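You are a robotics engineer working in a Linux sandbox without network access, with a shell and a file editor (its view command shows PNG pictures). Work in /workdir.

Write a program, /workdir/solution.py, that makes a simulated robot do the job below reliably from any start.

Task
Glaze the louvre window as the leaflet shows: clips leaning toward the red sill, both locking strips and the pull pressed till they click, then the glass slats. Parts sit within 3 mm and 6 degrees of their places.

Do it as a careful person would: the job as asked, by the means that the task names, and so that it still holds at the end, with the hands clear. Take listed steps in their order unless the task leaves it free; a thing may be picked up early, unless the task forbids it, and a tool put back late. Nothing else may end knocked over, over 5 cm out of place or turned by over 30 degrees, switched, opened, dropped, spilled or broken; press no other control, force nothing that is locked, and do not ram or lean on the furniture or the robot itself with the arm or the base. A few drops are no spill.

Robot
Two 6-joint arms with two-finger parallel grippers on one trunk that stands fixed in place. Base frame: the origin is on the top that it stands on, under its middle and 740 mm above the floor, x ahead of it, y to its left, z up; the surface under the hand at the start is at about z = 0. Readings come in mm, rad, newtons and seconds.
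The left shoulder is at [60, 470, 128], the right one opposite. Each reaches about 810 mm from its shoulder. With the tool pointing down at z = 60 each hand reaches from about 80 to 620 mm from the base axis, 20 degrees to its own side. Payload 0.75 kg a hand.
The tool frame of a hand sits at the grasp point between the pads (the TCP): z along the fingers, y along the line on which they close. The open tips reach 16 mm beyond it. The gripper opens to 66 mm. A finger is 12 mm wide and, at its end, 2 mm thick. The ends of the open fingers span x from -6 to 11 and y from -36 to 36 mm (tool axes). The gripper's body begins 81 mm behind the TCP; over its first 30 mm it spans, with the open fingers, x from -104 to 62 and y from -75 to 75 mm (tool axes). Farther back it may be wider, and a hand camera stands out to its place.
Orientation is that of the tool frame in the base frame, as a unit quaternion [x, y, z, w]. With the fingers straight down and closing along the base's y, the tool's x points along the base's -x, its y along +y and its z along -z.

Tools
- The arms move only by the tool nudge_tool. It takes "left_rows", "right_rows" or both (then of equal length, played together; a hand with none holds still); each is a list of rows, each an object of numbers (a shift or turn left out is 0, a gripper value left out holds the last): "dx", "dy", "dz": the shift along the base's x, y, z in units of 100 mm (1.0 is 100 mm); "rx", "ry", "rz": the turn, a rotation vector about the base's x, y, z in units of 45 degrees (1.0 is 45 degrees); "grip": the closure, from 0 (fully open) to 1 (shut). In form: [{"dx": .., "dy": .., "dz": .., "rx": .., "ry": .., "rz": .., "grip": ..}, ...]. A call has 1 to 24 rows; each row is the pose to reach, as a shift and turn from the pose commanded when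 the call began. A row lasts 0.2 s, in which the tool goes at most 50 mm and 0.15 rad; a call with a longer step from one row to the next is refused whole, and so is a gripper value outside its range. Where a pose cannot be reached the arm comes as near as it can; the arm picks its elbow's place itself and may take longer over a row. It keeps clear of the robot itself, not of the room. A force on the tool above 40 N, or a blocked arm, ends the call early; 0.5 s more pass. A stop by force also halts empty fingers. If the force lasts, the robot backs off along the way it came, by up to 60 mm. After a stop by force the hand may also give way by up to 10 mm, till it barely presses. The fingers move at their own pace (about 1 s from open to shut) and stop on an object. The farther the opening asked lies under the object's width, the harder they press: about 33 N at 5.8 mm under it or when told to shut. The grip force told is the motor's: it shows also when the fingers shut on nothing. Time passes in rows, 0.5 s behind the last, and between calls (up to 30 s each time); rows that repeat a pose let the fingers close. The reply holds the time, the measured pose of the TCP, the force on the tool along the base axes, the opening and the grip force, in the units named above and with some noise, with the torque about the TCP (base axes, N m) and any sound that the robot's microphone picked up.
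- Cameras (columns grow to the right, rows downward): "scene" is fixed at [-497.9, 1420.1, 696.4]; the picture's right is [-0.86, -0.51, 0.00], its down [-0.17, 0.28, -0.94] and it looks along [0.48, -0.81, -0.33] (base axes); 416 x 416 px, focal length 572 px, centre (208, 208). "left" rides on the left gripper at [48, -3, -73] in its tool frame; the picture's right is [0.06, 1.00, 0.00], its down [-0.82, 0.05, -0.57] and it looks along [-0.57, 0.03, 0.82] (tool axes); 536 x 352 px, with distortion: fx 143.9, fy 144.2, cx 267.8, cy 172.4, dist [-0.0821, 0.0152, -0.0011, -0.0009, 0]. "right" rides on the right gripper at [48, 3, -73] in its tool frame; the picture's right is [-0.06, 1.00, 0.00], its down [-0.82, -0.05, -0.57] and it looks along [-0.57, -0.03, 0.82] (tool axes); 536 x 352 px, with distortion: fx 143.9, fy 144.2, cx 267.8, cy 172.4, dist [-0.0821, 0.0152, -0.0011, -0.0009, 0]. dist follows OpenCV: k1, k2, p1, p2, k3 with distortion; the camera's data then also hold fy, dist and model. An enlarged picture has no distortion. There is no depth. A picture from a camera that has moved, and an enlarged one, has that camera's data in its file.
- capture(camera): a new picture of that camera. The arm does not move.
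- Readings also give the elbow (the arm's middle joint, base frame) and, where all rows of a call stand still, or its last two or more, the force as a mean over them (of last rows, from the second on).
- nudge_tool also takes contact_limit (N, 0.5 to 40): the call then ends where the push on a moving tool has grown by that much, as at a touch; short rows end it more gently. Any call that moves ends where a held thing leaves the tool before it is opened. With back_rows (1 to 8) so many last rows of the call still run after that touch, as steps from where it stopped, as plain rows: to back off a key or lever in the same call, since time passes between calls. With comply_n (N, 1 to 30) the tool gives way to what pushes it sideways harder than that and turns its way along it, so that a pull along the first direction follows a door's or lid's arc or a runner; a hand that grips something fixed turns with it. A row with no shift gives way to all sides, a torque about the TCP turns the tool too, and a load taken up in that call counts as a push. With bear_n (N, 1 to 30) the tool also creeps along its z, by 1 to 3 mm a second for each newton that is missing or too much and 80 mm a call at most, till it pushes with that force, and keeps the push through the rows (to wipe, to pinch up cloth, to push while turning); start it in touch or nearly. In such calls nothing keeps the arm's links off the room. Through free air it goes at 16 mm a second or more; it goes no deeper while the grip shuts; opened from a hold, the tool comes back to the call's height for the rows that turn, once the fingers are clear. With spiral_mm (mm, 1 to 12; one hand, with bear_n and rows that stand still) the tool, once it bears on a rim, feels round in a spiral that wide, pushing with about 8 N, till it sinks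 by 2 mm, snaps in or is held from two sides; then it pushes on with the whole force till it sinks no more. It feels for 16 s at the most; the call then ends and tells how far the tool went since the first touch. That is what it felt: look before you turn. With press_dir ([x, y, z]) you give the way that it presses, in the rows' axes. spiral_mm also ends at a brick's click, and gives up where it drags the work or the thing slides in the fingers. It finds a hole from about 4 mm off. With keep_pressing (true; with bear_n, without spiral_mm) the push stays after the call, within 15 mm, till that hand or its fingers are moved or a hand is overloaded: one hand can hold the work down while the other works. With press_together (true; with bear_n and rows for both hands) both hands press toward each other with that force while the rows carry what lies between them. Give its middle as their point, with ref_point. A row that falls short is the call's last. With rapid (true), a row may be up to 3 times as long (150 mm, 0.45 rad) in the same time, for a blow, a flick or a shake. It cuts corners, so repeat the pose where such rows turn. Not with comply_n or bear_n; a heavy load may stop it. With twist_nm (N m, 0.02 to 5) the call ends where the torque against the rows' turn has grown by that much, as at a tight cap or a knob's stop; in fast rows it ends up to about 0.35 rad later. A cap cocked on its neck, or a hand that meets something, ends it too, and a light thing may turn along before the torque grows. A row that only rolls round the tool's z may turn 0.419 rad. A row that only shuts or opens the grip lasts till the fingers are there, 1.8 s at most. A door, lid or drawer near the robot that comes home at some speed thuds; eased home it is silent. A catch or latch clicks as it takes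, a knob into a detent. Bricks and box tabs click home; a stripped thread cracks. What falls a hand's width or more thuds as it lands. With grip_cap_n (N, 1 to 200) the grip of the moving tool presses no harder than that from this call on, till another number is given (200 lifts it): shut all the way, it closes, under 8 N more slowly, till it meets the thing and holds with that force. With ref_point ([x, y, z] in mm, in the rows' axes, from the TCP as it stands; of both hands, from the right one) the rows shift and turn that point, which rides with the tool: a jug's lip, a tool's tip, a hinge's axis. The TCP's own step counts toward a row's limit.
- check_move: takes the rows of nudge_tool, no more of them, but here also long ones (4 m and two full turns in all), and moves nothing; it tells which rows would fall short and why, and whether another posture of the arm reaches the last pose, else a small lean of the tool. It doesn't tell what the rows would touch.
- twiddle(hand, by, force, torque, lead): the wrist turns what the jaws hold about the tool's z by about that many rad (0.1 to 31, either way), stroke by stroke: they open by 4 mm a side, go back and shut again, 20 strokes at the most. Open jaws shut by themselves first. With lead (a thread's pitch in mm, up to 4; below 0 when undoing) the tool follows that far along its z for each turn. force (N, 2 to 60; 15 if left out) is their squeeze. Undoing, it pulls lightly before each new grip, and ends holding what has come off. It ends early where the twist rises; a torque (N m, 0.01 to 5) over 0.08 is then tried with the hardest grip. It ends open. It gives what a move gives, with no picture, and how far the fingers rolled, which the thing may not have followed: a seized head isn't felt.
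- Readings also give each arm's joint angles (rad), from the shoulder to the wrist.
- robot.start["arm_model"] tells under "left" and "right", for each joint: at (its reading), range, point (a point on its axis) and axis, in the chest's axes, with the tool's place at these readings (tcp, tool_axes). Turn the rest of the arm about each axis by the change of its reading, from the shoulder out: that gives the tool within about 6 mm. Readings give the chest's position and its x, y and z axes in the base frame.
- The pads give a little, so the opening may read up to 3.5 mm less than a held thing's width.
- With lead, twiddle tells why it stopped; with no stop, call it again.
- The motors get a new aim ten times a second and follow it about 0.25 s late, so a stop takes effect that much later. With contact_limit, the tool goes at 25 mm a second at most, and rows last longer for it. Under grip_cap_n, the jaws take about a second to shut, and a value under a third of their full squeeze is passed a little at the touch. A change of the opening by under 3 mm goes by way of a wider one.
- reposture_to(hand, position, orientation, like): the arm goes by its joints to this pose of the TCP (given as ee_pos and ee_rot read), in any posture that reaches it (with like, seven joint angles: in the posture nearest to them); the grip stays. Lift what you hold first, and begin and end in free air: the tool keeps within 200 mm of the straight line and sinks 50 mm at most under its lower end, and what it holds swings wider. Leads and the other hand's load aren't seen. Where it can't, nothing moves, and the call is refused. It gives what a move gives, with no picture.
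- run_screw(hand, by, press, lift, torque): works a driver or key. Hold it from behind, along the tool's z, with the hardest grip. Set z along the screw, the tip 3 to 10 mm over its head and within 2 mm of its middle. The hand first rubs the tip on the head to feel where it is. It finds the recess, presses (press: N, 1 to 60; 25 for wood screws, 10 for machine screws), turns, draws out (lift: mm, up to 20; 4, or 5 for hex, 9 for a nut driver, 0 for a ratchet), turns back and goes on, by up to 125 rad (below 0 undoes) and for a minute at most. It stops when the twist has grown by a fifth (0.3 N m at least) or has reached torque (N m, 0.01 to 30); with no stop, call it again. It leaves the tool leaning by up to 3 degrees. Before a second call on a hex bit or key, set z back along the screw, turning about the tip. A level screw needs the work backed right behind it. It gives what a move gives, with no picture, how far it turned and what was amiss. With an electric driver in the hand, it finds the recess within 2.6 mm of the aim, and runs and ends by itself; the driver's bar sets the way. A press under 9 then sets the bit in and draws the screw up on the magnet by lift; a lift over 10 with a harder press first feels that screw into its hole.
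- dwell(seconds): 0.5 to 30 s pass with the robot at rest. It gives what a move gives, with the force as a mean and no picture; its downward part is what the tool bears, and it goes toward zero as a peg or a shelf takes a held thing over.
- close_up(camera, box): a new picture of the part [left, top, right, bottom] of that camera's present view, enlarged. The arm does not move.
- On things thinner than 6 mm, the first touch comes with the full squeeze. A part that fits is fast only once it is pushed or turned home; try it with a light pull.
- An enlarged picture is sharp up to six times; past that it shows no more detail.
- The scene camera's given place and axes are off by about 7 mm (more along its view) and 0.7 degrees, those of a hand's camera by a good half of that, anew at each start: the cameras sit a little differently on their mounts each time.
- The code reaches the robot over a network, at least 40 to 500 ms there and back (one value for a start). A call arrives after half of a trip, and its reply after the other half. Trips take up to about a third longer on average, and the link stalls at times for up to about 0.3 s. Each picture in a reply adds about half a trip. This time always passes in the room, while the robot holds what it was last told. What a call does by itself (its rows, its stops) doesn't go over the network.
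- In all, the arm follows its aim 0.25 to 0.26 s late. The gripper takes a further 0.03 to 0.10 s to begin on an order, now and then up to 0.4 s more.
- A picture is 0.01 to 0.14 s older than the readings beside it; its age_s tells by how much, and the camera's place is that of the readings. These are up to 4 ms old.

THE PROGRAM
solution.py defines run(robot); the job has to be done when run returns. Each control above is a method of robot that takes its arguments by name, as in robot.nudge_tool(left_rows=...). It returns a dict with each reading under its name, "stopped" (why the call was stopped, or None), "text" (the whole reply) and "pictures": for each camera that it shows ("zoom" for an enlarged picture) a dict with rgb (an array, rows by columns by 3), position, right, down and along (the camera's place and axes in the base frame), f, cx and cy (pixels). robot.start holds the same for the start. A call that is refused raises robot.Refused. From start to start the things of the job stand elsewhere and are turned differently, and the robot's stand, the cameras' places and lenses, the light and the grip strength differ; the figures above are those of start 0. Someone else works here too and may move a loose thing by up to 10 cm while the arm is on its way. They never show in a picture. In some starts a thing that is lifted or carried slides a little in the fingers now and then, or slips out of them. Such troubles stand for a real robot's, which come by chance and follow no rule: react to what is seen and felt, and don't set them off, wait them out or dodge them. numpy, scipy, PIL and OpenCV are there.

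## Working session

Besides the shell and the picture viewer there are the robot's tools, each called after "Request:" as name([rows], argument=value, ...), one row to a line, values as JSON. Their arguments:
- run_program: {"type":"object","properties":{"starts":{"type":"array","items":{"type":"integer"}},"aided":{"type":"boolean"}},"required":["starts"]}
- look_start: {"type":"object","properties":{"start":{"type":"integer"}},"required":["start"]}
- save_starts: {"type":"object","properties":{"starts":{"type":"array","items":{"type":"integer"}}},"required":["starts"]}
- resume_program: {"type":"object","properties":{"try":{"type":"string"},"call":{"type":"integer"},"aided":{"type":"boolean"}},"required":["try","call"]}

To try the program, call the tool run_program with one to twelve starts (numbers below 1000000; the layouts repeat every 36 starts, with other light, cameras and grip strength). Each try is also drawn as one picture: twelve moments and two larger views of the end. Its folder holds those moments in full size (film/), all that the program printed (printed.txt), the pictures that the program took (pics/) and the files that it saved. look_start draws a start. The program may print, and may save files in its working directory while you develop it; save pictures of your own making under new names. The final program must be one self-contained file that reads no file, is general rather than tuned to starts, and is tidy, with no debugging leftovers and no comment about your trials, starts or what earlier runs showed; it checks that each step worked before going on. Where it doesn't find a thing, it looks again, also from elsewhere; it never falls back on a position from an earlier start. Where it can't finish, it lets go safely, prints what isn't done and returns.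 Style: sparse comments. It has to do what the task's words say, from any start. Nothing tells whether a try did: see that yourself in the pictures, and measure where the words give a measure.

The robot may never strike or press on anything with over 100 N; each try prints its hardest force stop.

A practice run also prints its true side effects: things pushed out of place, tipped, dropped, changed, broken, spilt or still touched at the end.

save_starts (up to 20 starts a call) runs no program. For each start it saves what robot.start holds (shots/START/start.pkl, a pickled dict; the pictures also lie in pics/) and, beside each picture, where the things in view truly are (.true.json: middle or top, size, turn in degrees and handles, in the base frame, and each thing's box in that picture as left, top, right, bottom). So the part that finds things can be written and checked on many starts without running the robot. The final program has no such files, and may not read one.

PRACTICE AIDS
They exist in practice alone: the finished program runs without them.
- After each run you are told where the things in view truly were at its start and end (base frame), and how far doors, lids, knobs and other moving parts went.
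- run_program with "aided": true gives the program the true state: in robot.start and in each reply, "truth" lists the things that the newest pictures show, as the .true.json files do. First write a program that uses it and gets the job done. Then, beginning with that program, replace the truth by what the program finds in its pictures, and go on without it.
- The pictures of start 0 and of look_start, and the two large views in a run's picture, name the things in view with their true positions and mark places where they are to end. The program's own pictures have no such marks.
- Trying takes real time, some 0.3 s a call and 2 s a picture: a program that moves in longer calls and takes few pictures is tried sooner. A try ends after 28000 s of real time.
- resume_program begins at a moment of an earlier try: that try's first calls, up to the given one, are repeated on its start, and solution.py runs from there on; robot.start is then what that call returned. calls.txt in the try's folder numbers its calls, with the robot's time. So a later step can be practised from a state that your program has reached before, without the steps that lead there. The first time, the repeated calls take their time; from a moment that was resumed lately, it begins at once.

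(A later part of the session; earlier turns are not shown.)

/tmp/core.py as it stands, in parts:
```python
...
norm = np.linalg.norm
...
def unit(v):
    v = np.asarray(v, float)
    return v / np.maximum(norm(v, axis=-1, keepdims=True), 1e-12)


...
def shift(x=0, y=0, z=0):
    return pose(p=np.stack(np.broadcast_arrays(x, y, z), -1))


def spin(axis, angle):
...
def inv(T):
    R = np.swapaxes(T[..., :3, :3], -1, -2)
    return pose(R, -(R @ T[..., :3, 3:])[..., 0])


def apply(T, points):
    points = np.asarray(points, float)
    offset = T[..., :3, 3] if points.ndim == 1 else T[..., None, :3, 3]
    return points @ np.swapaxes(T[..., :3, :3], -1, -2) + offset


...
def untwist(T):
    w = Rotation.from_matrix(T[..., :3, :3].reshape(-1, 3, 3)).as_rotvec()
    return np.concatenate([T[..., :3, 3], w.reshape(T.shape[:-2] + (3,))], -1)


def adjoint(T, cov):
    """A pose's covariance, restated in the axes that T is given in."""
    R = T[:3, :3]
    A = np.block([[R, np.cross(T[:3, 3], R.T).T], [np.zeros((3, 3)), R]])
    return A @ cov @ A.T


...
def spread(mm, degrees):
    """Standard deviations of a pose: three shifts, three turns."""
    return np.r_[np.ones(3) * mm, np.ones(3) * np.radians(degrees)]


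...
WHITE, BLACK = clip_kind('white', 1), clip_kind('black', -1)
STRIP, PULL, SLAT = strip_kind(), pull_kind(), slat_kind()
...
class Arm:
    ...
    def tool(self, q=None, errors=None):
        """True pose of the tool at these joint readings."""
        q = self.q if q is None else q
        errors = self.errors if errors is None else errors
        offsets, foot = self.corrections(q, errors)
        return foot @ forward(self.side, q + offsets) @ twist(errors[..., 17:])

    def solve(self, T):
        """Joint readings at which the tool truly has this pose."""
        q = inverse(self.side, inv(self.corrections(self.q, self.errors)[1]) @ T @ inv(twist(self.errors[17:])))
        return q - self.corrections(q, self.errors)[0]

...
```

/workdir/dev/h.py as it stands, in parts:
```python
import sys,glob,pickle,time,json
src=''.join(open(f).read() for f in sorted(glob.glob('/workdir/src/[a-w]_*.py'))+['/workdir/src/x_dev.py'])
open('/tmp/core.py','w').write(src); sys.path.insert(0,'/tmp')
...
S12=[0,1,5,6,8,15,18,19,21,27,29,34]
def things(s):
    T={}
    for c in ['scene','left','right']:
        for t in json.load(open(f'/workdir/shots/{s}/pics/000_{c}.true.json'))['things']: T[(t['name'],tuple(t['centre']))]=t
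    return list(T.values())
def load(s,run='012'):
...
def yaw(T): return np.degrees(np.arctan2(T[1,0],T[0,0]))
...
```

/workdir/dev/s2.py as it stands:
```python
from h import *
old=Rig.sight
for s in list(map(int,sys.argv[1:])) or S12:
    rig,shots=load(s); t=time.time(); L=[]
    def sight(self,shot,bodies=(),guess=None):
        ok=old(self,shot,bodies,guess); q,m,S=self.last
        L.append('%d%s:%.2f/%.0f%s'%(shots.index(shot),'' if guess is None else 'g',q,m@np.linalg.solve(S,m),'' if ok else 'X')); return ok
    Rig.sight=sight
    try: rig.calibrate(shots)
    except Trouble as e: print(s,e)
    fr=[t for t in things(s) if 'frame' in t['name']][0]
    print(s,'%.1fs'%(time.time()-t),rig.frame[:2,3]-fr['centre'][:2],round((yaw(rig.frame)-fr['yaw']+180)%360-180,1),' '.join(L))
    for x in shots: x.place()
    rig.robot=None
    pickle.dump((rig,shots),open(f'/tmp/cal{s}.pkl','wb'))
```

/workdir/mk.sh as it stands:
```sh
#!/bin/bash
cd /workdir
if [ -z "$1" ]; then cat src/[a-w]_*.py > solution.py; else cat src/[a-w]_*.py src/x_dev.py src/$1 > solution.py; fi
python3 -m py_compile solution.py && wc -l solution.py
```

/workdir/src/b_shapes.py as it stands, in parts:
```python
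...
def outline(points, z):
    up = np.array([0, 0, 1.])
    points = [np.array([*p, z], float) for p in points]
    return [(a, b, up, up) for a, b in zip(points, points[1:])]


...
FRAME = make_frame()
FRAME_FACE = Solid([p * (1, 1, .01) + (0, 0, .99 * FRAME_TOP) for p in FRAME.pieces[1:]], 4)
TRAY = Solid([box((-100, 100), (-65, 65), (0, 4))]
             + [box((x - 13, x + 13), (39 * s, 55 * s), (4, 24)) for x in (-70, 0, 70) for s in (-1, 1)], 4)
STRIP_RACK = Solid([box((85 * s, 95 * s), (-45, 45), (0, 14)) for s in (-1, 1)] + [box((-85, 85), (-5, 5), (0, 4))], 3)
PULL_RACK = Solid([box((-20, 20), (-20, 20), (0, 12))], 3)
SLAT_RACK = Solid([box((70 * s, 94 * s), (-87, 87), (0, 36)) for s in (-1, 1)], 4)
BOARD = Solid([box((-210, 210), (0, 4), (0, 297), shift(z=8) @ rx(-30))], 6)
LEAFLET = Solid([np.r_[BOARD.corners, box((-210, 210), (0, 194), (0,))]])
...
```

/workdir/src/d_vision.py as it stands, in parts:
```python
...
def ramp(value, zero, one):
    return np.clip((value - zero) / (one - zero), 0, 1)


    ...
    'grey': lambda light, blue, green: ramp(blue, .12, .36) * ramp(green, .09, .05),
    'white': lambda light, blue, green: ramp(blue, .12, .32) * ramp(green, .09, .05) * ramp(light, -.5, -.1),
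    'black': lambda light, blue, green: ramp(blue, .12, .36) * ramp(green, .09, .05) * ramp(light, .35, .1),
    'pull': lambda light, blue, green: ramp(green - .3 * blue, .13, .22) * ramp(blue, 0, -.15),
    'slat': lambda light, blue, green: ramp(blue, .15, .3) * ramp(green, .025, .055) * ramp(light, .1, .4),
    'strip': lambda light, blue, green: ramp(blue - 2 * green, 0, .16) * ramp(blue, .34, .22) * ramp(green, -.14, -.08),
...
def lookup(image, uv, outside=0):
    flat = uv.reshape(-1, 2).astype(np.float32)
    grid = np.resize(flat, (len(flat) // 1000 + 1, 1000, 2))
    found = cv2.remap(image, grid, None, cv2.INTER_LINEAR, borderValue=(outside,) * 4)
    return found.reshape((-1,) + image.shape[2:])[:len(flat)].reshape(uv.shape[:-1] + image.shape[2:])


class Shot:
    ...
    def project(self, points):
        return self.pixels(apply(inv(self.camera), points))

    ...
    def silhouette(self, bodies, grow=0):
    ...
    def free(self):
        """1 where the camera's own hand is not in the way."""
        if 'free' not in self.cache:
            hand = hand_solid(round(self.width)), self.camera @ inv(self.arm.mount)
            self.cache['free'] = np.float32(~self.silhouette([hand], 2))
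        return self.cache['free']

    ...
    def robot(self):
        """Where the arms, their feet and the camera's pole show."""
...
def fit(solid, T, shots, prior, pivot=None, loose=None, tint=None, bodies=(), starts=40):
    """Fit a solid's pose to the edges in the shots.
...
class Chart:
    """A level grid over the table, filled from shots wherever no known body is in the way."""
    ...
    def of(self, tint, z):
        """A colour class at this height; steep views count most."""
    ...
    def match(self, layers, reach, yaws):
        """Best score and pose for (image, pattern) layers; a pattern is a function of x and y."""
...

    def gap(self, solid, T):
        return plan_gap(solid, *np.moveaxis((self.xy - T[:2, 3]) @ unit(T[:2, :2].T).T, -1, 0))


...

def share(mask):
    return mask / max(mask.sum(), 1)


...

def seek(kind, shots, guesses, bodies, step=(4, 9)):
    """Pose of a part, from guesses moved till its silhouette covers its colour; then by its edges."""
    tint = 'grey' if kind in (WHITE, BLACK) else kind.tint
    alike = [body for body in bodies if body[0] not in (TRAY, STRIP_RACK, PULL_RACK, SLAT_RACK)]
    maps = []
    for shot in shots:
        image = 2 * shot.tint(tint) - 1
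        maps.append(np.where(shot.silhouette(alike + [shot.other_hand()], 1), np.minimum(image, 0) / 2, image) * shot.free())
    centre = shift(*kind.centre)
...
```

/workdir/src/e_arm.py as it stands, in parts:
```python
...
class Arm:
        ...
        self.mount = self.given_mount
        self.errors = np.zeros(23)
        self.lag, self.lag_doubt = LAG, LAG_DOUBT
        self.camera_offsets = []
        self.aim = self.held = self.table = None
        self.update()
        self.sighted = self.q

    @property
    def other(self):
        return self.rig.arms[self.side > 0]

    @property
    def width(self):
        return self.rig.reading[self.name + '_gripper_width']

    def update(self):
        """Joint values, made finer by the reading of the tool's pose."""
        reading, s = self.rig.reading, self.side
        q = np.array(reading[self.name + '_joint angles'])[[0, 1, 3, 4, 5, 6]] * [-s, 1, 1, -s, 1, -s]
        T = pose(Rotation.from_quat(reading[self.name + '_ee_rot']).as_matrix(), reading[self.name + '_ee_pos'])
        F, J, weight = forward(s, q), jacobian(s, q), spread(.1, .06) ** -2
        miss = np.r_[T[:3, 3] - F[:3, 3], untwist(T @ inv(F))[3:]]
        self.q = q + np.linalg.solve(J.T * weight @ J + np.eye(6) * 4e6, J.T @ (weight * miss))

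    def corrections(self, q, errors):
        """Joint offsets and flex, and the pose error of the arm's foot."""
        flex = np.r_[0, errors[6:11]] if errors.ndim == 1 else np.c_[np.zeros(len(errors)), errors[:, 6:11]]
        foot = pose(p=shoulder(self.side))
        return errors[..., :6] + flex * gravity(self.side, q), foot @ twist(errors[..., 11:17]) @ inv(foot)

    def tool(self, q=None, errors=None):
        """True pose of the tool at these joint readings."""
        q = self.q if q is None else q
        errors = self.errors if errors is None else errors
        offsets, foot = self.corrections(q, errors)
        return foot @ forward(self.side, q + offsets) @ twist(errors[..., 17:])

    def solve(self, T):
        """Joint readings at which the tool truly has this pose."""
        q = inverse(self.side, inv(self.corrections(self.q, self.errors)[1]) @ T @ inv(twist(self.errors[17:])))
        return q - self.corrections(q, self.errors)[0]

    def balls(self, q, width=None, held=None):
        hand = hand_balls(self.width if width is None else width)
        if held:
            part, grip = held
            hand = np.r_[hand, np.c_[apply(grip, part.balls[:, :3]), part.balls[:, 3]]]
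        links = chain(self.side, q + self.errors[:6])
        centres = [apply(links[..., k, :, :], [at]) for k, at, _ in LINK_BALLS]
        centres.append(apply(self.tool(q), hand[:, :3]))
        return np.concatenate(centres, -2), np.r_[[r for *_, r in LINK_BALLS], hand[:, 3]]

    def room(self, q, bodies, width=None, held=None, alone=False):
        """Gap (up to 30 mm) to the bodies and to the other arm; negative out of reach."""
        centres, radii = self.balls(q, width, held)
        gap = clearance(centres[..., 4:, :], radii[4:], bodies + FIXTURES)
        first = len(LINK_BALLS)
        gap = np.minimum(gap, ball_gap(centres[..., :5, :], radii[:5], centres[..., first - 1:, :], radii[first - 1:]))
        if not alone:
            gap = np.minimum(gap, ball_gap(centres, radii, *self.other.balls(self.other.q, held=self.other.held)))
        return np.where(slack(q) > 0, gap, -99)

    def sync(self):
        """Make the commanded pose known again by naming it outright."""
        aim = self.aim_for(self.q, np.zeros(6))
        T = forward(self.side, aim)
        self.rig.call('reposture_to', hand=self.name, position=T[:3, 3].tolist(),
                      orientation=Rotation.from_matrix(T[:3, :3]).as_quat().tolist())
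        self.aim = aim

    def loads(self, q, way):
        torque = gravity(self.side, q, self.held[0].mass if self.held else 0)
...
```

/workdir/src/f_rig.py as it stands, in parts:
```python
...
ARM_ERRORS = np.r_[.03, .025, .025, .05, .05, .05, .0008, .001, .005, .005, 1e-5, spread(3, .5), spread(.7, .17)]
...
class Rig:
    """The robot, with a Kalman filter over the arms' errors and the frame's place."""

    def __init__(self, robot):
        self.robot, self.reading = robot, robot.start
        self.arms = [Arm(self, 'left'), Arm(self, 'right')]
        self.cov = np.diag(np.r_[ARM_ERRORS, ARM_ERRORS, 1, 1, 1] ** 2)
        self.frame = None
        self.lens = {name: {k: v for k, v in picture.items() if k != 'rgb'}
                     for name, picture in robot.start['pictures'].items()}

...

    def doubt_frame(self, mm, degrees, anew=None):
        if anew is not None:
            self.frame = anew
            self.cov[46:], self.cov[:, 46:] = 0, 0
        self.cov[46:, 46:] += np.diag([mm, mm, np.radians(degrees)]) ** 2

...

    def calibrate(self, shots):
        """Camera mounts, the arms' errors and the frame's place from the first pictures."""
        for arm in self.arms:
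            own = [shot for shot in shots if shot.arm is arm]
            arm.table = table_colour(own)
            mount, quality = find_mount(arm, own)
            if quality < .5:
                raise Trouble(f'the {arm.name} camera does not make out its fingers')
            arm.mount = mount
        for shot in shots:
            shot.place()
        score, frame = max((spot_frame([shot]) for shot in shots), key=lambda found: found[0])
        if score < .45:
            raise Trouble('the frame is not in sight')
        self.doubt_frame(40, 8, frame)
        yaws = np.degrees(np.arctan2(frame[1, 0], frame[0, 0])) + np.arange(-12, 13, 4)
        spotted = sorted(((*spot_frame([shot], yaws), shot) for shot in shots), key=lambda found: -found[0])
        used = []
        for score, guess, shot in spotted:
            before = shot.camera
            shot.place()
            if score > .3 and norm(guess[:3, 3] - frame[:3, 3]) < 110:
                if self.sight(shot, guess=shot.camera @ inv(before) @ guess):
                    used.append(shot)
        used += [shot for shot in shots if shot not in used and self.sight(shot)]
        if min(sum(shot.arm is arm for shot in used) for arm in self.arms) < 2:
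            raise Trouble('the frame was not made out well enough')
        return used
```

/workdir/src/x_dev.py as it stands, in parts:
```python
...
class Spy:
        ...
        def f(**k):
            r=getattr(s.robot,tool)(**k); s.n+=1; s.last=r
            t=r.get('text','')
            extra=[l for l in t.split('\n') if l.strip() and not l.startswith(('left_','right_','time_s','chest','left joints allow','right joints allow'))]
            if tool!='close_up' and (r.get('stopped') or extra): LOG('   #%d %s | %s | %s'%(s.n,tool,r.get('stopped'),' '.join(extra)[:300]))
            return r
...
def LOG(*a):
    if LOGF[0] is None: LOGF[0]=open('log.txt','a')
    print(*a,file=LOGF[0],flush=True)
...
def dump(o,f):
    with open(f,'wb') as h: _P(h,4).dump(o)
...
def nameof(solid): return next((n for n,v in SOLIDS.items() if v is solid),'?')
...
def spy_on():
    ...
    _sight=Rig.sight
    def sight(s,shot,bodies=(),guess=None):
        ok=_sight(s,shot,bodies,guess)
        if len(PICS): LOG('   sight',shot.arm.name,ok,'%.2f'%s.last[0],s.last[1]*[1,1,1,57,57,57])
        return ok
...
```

View /workdir/v/a.png

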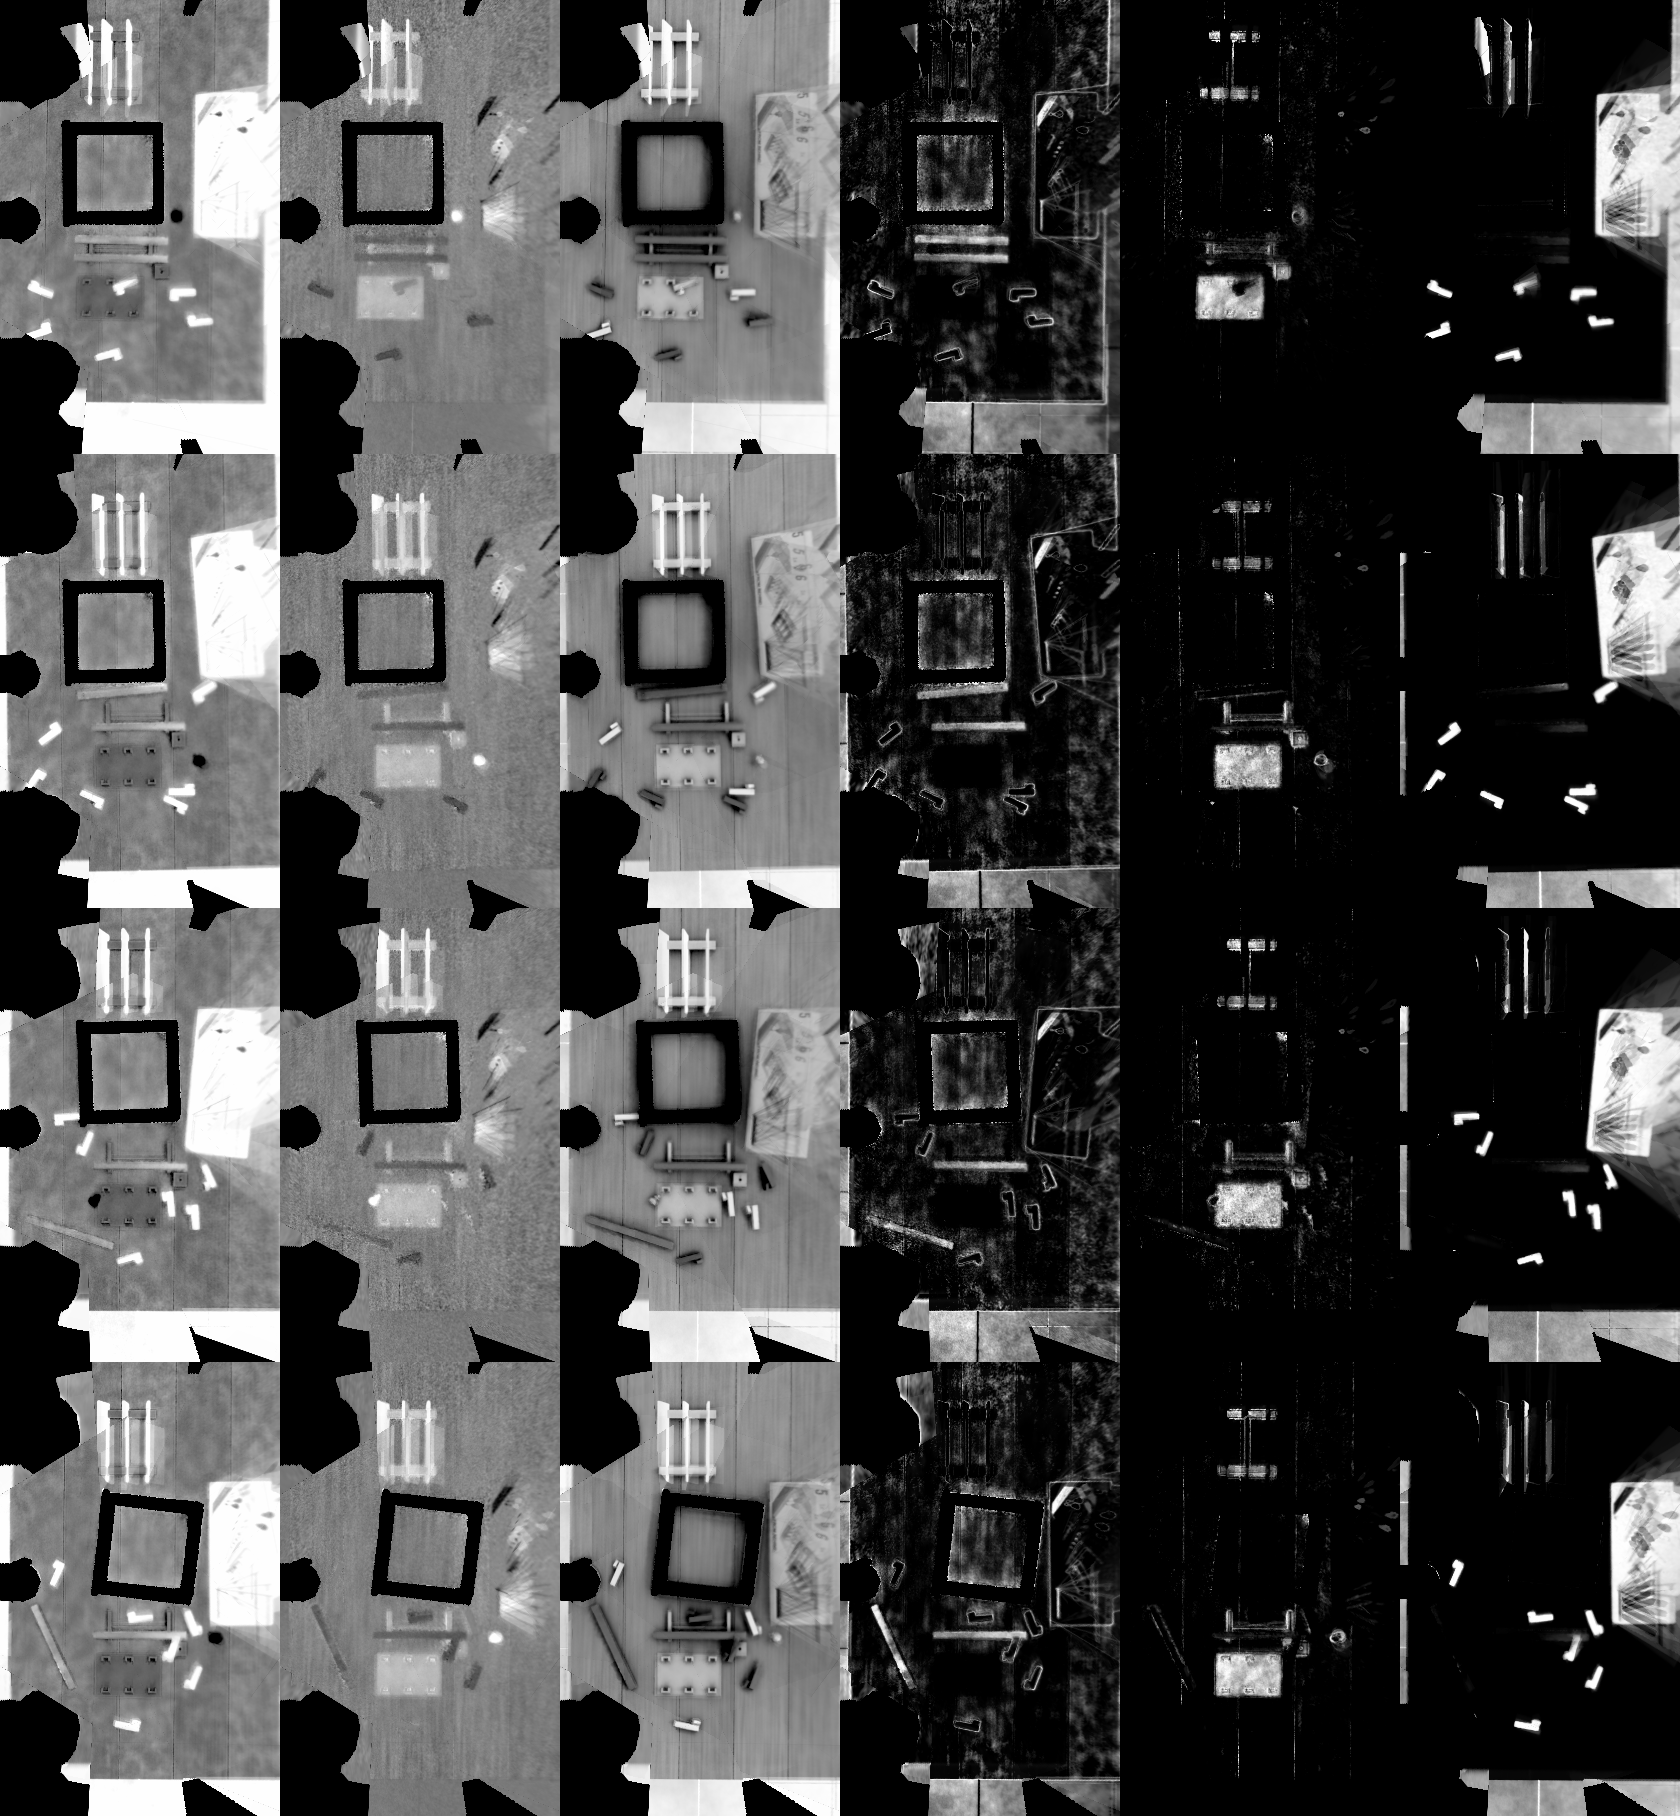

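```bash
cd /workdir; python3 - <<'E'
s=open('src/d_vision.py').read()
s=s.replace('''    'white': lambda light, blue, green: ramp(blue, .12, .32) * ramp(green, .09, .05) * ramp(light, -.5, -.1),
    'black': lambda light, blue, green: ramp(blue, .12, .36) * ramp(green, .09, .05) * ramp(light, .35, .1),
''','''    'white': lambda light, blue, green: ramp(blue, .12, .32) * ramp(green, .09, .05) * ramp(light, -.25, .15),
    'paper': lambda light, blue, green: ramp(blue, .12, .3) * ramp(light, 1, .7),
    'wood': lambda light, blue, green: ramp(abs(blue), .14, .08),
''')
s=s.replace("'slat': lambda light, blue, green: ramp(blue, .15, .3) * ramp(green, .025, .055) * ramp(light, .1, .4),",
"'slat': lambda light, blue, green: ramp(blue, .15, .3) * ramp(light + 10 * green, .5, .9),")
a=s.index("    def gap(self, solid, T):"); b=s.index("def share(")
s=s[:a]+'''    def spot(self, image, solid, ring=12):
        """Best score and pose for the solid's plan, filled in the image and with nothing round it."""
        def pattern(x, y):
            gap = np.min([np.maximum(abs(x - (a + A) / 2) - (A - a) / 2, abs(y - (b + B) / 2) - (B - b) / 2)
                          for (a, b, _), (A, B, _) in ((piece.min(0), piece.max(0)) for piece in solid.pieces)], 0)
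            return share(gap < 0) - share(abs(gap - 3 - ring / 2) < ring / 2)

        return self.match([(image, pattern)], solid.radius + ring + 6, np.arange(0, 180, 400 / solid.radius))

    def table(self):
        """1 within the table's outline."""
        wood = cv2.morphologyEx(np.uint8(self.of('wood', 0) > .5), cv2.MORPH_OPEN, np.ones((7, 7), np.uint8))
        inside = np.zeros_like(wood)
        if wood.any():
            cv2.fillConvexPoly(inside, cv2.convexHull(cv2.findNonZero(wood)), 1)
        return cv2.erode(inside, np.ones((5, 5), np.uint8))


'''+s[b:]
a=s.index("def seek(")
tail=s[a:]
s=s[:a].rstrip('\n')+'\n'
open('src/d_vision.py','w').write(s)
open('src/d_vision2.py','w').write('''

# ---------------------------------------------------------------- finding things

LOW_THINGS = (TRAY, STRIP_RACK, PULL_RACK, SLAT_RACK)


def tall(bodies):
    return [body for body in bodies if body[0] not in LOW_THINGS]


def best_shots(shots, solid, T, bodies, count):
    """The shots that show most of a solid from nearest by."""
    points, scores = apply(T, solid.at[::1 + len(solid.at) // 60]), []
    for shot in shots:
        uv, ray = shot.project(points), shot.camera[:3, 3] - points.mean(0)
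        seen = lookup(shot.free() * ~shot.robot() * ~shot.silhouette(tall(bodies)), uv).mean()
        scores.append(seen ** 2 * unit(ray)[2] / norm(ray))
    return [shots[k] for k in np.argsort(scores)[::-1][:count] if scores[k] > .2 * max(scores)]


def spot_leaflet(shots, bodies):
    def band(z):
        def pattern(x, y):
            y = y - .577 * (z - 8)
            inside = (abs(x) < 200) & (abs(y - 25) < 20)
            return (share(inside) - .5 * share((abs(abs(x) - 240) < 20) & (abs(y - 25) < 20))
                    - (z < 20) * share((abs(x) < 200) & (abs(y + 20) < 15)))
        return chart.of('paper', z), pattern

    chart = Chart(shots, 6, bodies)
    score, T = chart.match([band(8), band(120)], 290, np.arange(0, 360, 3))
    views = best_shots(shots, BOARD, T, bodies, 5)
    return score, fit(BOARD, T, views, spread((8, 8, .1), (.1, .1, 2)), T, spread(1.5, .3), 'paper', bodies)[0]


def spot_holders(shots, bodies):
    """The tray and the racks that are in sight."""
    found = []
    for solid, z in ((TRAY, 4), (SLAT_RACK, 36), (STRIP_RACK, 14), (PULL_RACK, 12)):
        chart = Chart(shots, 3, bodies + found)
        score, T = chart.spot(chart.of('tan', z) * chart.table(), solid)
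        views = best_shots(shots, solid, T, bodies, 3)
        T, quality, _ = fit(solid, T, views, spread((3, 3, .1), (.1, .1, 250 / solid.radius)), T, spread(1.5, .3),
                            bodies=bodies + found)
        LOG(nameof(solid), round(score, 2), round(quality, 2), T[:2, 3], np.degrees(np.arctan2(T[1, 0], T[0, 0])).round(1))
        if score > .1:
            found.append((solid, T))
    return found


def spot_part(kind, shots, bodies, near=None):
    """Score and rough pose of the likeliest part of this kind that the bodies do not account for."""
    chart = Chart(shots, 3, tall(bodies))
    allowed = chart.table() if near is None else chart.table() * (norm(chart.xy - near[:2], axis=2) < 150 + kind.solid.radius)
    if kind is SLAT:
        score, T = chart.spot(np.min([chart.of('slat', z) for z in (45, 68, 90)], 0) * allowed, kind.solid, 24)
        return score, T @ shift(z=51)
    if kind is STRIP:
        score, T = chart.spot(chart.of('strip', 21) * allowed, kind.solid)
        return score, T @ shift(z=9)
    image = chart.of('pull' if kind is PULL else 'grey', 14) * allowed
    if kind is not PULL:
        pale = cv2.GaussianBlur(chart.of('white', 14), (0, 0), 4) / (cv2.GaussianBlur(image, (0, 0), 4) + 1e-3)
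        image = image * ((pale > .3) == (kind is WHITE))
    scores = cv2.GaussianBlur(np.float32(image), (0, 0), kind.solid.radius / 3 / chart.cell)
    return scores.max(), shift(*chart.xy.reshape(-1, 2)[scores.argmax()], 13) @ shift(*-kind.centre)


'''+tail)
s=open('src/f_rig.py').read()
s=s.replace('''        self.cov = np.diag(np.r_[ARM_ERRORS, ARM_ERRORS, 1, 1, 1] ** 2)
        self.frame = None
''','''        self.cov = np.diag(np.r_[ARM_ERRORS, ARM_ERRORS, np.ones(6)] ** 2)
        self.marks = [np.eye(4), np.eye(4)]
''').replace('''over the arms' errors and the frame's place."""''','''over the arms' errors and the places of the frame and the tray."""''')
a=s.index("    def doubt_frame("); b=s.index("    def calibrate(")
s=s[:a]+'''    @property
    def frame(self):
        return self.marks[0]

    def doubt(self, mm, degrees, anew=None, mark=0):
        k = slice(46 + 3 * mark, 49 + 3 * mark)
        if anew is not None:
            self.marks[mark] = anew
            self.cov[k], self.cov[:, k] = 0, 0
        self.cov[k, k] += np.diag([mm, mm, np.radians(degrees)]) ** 2

    def sight(self, shot, solid=FRAME, bodies=(), guess=None):
        """Fit the frame or the tray in a shot and learn from it; tells whether it was there."""
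        arm, mark = shot.arm, int(solid is TRAY)
        first, place = 0 if arm.side > 0 else 23, self.marks[mark]
        own, rest = np.r_[first:first + 23, 46 + 3 * mark:49 + 3 * mark], slice(first + 17, first + 23)
        kept = np.exp(-abs(shot.q - arm.sighted) @ [3, 3, 3, 1.5, 1.5, 1])
        arm.sighted = shot.q
        arm.errors[17:] *= kept
        self.cov[rest] *= kept
        self.cov[:, rest] *= kept
        self.cov[rest, rest] += np.diag(ARM_ERRORS[17:] ** 2 * (1.02 - kept ** 2))
        shot.place()
        before = shot.camera

        def moved(T, change):
            return shift(change[..., 0], change[..., 1]) @ T @ spin(2, change[..., 2])

        def view(change):
            """How the thing would seem moved, about the camera, after this change of state."""
            camera = arm.tool(shot.q, arm.errors + change[..., :23]) @ arm.mount
            return untwist(inv(camera) @ moved(place, change[..., 23:]) @ inv(place) @ before)

        H = view(np.eye(26) * 1e-5).T / 1e-5
        cross = self.cov[:, own] @ H.T
        expected = H @ cross[own]
        if guess is None:
            T, quality, left = fit(solid, place, [shot], expected, before, bodies=bodies)
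        else:
            guess = fit(FRAME_FACE, guess, [shot], spread((8, 8, 12), 2.5), tint='top', bodies=bodies, starts=100)[0]
            T, quality, left = fit(solid, guess, [shot], spread(3, .6), bodies=bodies)
            left = adjoint(inv(before) @ guess @ shift(*solid.middle), left)
        measured, change = untwist(inv(before) @ T @ inv(place) @ before), np.zeros(len(self.cov))
        self.last = quality, measured, expected + left
        if quality < .62 or measured @ np.linalg.solve(expected + left, measured) > 45:
            return False
        gain = cross @ np.linalg.inv(expected if guess is None else expected + left)
        for _ in range(4):
            change = gain @ (measured - view(change[own]) + H @ change[own])
        self.cov -= gain @ (expected - left if guess is None else expected + left) @ gain.T
        for k, each in enumerate(self.arms):
            each.errors = each.errors + change[23 * k:23 * k + 23]
        self.marks = [moved(T, step) for T, step in zip(self.marks, change[46:].reshape(2, 3))]
        shot.place()
        return True

'''+s[b:]
s=s.replace("self.doubt_frame(40, 8, frame)","self.doubt(40, 8, frame)")
open('src/f_rig.py','w').write(s)
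s=open('src/x_dev.py').read()
s=s.replace("def sight(s,shot,bodies=(),guess=None):\n        ok=_sight(s,shot,bodies,guess)","def sight(s,shot,*a,**k):\n        ok=_sight(s,shot,*a,**k)")
open('src/x_dev.py','w').write(s)
s=open('dev/s2.py').read()
s=s.replace("def sight(self,shot,bodies=(),guess=None):\n        ok=old(self,shot,bodies,guess)","def sight(self,shot,solid=FRAME,bodies=(),guess=None):\n        ok=old(self,shot,solid,bodies,guess)")
open('dev/s2.py','w').write(s)
E
git mv 2>/dev/null; mv src/d_vision2.py src/dz_find.py; sed -i 's/\[a-w\]_\*/[a-w]*_*/g' mk.sh dev/h.py; LC_ALL=C ls src; sed -i '2a export LC_ALL=C' mk.sh
cd dev; export OMP_NUM_THREADS=1; python3 s2.py >/dev/null; cat > q6.py <<'E'
from h import *
core.LOG=lambda *a: print('   ',*a)
for s in list(map(int,sys.argv[1:])) or S12:
    rig,shots=pickle.load(open(f'/tmp/cal{s}.pkl','rb'))
    for sh in shots: sh.place()
    T=things(s); f=lambda n:[t for t in T if n in t['name']]
    t=time.time(); B=[(FRAME,rig.frame)]
    sc,L=spot_leaflet(shots,B); l=f('leaflet')[0]
    print(s,'leaflet %.2f'%sc,apply(L,(0,97,0))[:2]-l['centre'][:2],round(yaw(L)-l['yaw'],1),'%.1fs'%(time.time()-t))
    B.append((LEAFLET,L)); H=spot_holders(shots,B); print('    %.1fs'%(time.time()-t))
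    pickle.dump((L,[(nameof(a),b) for a,b in H]),open(f'/tmp/fur{s}.pkl','wb'))
E
python3 q6.py
```

```text
a_geo.py
b_shapes.py
c_kinds.py
d_vision.py
dz_find.py
e_arm.py
f_rig.py
g_plan.py
h_job.py
x_ctl.py
x_dev.py
x_e1.py
x_e2.py
x_e3.py
x_e4.py
x_meas.py
x_survey.py
0 leaflet 1.79 [-3.67 -0.01] -0.1 1.3s
    TRAY 0.61 0.84 [ 323.42 -380.99] -0.0
    SLAT_RACK 0.19 0.52 [312.03 318.6 ] 90.3
    STRIP_RACK 0.27 0.62 [ 352.14 -235.11] 0.2
    PULL_RACK 0.48 0.77 [ 477.79 -298.95] -0.2
    4.9s
1 leaflet 1.78 [-0.79 -6.33] -0.3 1.2s
    TRAY 0.6 0.8 [ 269.55 -232.92] -0.7
    SLAT_RACK 0.27 0.54 [268.74 460.29] 89.4
    STRIP_RACK 0.13 0.28 [450.58 -66.54] 62.7
    PULL_RACK 0.24 0.4 [216.17 -87.66] -1.6
    4.7s
5 leaflet 1.72 [0.11 0.46] -0.5 1.0s
    TRAY 0.61 0.88 [ 272.24 -228.84] -0.5
    SLAT_RACK 0.25 0.52 [267.12 462.  ] 89.7
    STRIP_RACK 0.17 0.75 [302.95 -85.29] -0.5
    PULL_RACK 0.47 0.88 [ 427.05 -150.2 ] 89.1
    4.3s
6 leaflet 1.79 [1.76 1.37] 0.2 1.1s
    TRAY 0.61 0.83 [ 329.48 -228.54] 0.3
    SLAT_RACK 0.2 0.45 [321.06 464.57] 90.4
    STRIP_RACK 0.17 0.65 [355.15 -84.12] 0.1
    PULL_RACK 0.37 0.83 [ 481.9  -146.29] 89.4
    4.8s
8 leaflet 1.77 [-2.67 -3.78] 0.0 1.2s
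    TRAY 0.62 0.8 [ 321.97 -281.27] -0.2
    SLAT_RACK 0.17 0.52 [317.74 413.6 ] 90.0
    STRIP_RACK 0.13 0.72 [ 351.17 -137.47] -0.1
    PULL_RACK 0.44 0.82 [ 475.55 -203.55] 90.0
    5.1s
15 leaflet 1.72 [-9.52  6.54] 0.5 1.2s
    TRAY 0.65 0.81 [ 322.69 -276.37] 0.8
    SLAT_RACK 0.16 0.52 [308.09 416.02] 90.7
    STRIP_RACK 0.23 0.82 [ 350.11 -132.76] 0.9
    PULL_RACK 0.39 0.68 [ 476.02 -199.75] 3.4
    5.0s
18 leaflet 1.79 [-4.5  0.9] 0.4 1.2s
    TRAY 0.65 0.85 [ 269.88 -231.85] 0.0
    SLAT_RACK 0.22 0.53 [259.22 460.69] 90.2
    STRIP_RACK 0.14 0.61 [288.56 -85.58] -179.9
    PULL_RACK 0.43 0.85 [ 423.41 -152.14] 1.1
    4.9s
19 leaflet 1.75 [ 1.32 -3.97] -0.5 1.2s
    TRAY 0.63 0.88 [ 325.76 -229.94] -0.5
    SLAT_RACK 0.24 0.44 [318.71 460.68] 89.8
    STRIP_RACK 0.21 0.85 [355.99 -88.36] -0.3
    PULL_RACK 0.38 0.76 [ 478.45 -155.92] -0.5
    4.9s
21 leaflet 1.79 [1.51 2.22] -0.4 1.2s
    TRAY 0.55 0.87 [ 327.16 -279.09] 0.2
    SLAT_RACK 0.17 0.59 [316.2  415.27] 90.2
    STRIP_RACK 0.18 0.34 [ 542.97 -168.62] 32.1
    PULL_RACK 0.37 0.51 [478.04 181.48] 3.9
    4.9s
27 leaflet 1.75 [7.44 3.98] 0.7 1.2s
    TRAY 0.54 0.85 [ 334.01 -278.4 ] 0.4
    SLAT_RACK 0.16 0.48 [320.4  412.55] 90.5
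    STRIP_RACK 0.11 0.4 [ 447.9  -135.55] 103.9
    PULL_RACK 0.39 0.86 [ 489.57 -193.1 ] 90.9
    4.9s
29 leaflet 1.80 [ 1.53 -0.76] -0.5 1.2s
    TRAY 0.69 0.88 [ 325.03 -276.75] -0.5
    SLAT_RACK 0.22 0.56 [321.81 414.47] 89.4
    STRIP_RACK 0.21 0.79 [ 355.99 -133.84] 179.4
    PULL_RACK 0.33 0.49 [ 591.61 -164.46] 155.5
    4.9s
34 leaflet 1.72 [-3.89  6.  ] 1.1 1.2s
    TRAY 0.62 0.84 [ 325.02 -276.66] 0.5
    SLAT_RACK 0.17 0.54 [308.43 411.52] 90.2
    STRIP_RACK 0.14 0.36 [ 518.1 -109.4] 61.6
    PULL_RACK 0.35 0.57 [ 473.66 -202.61] 25.0
    4.1s
```

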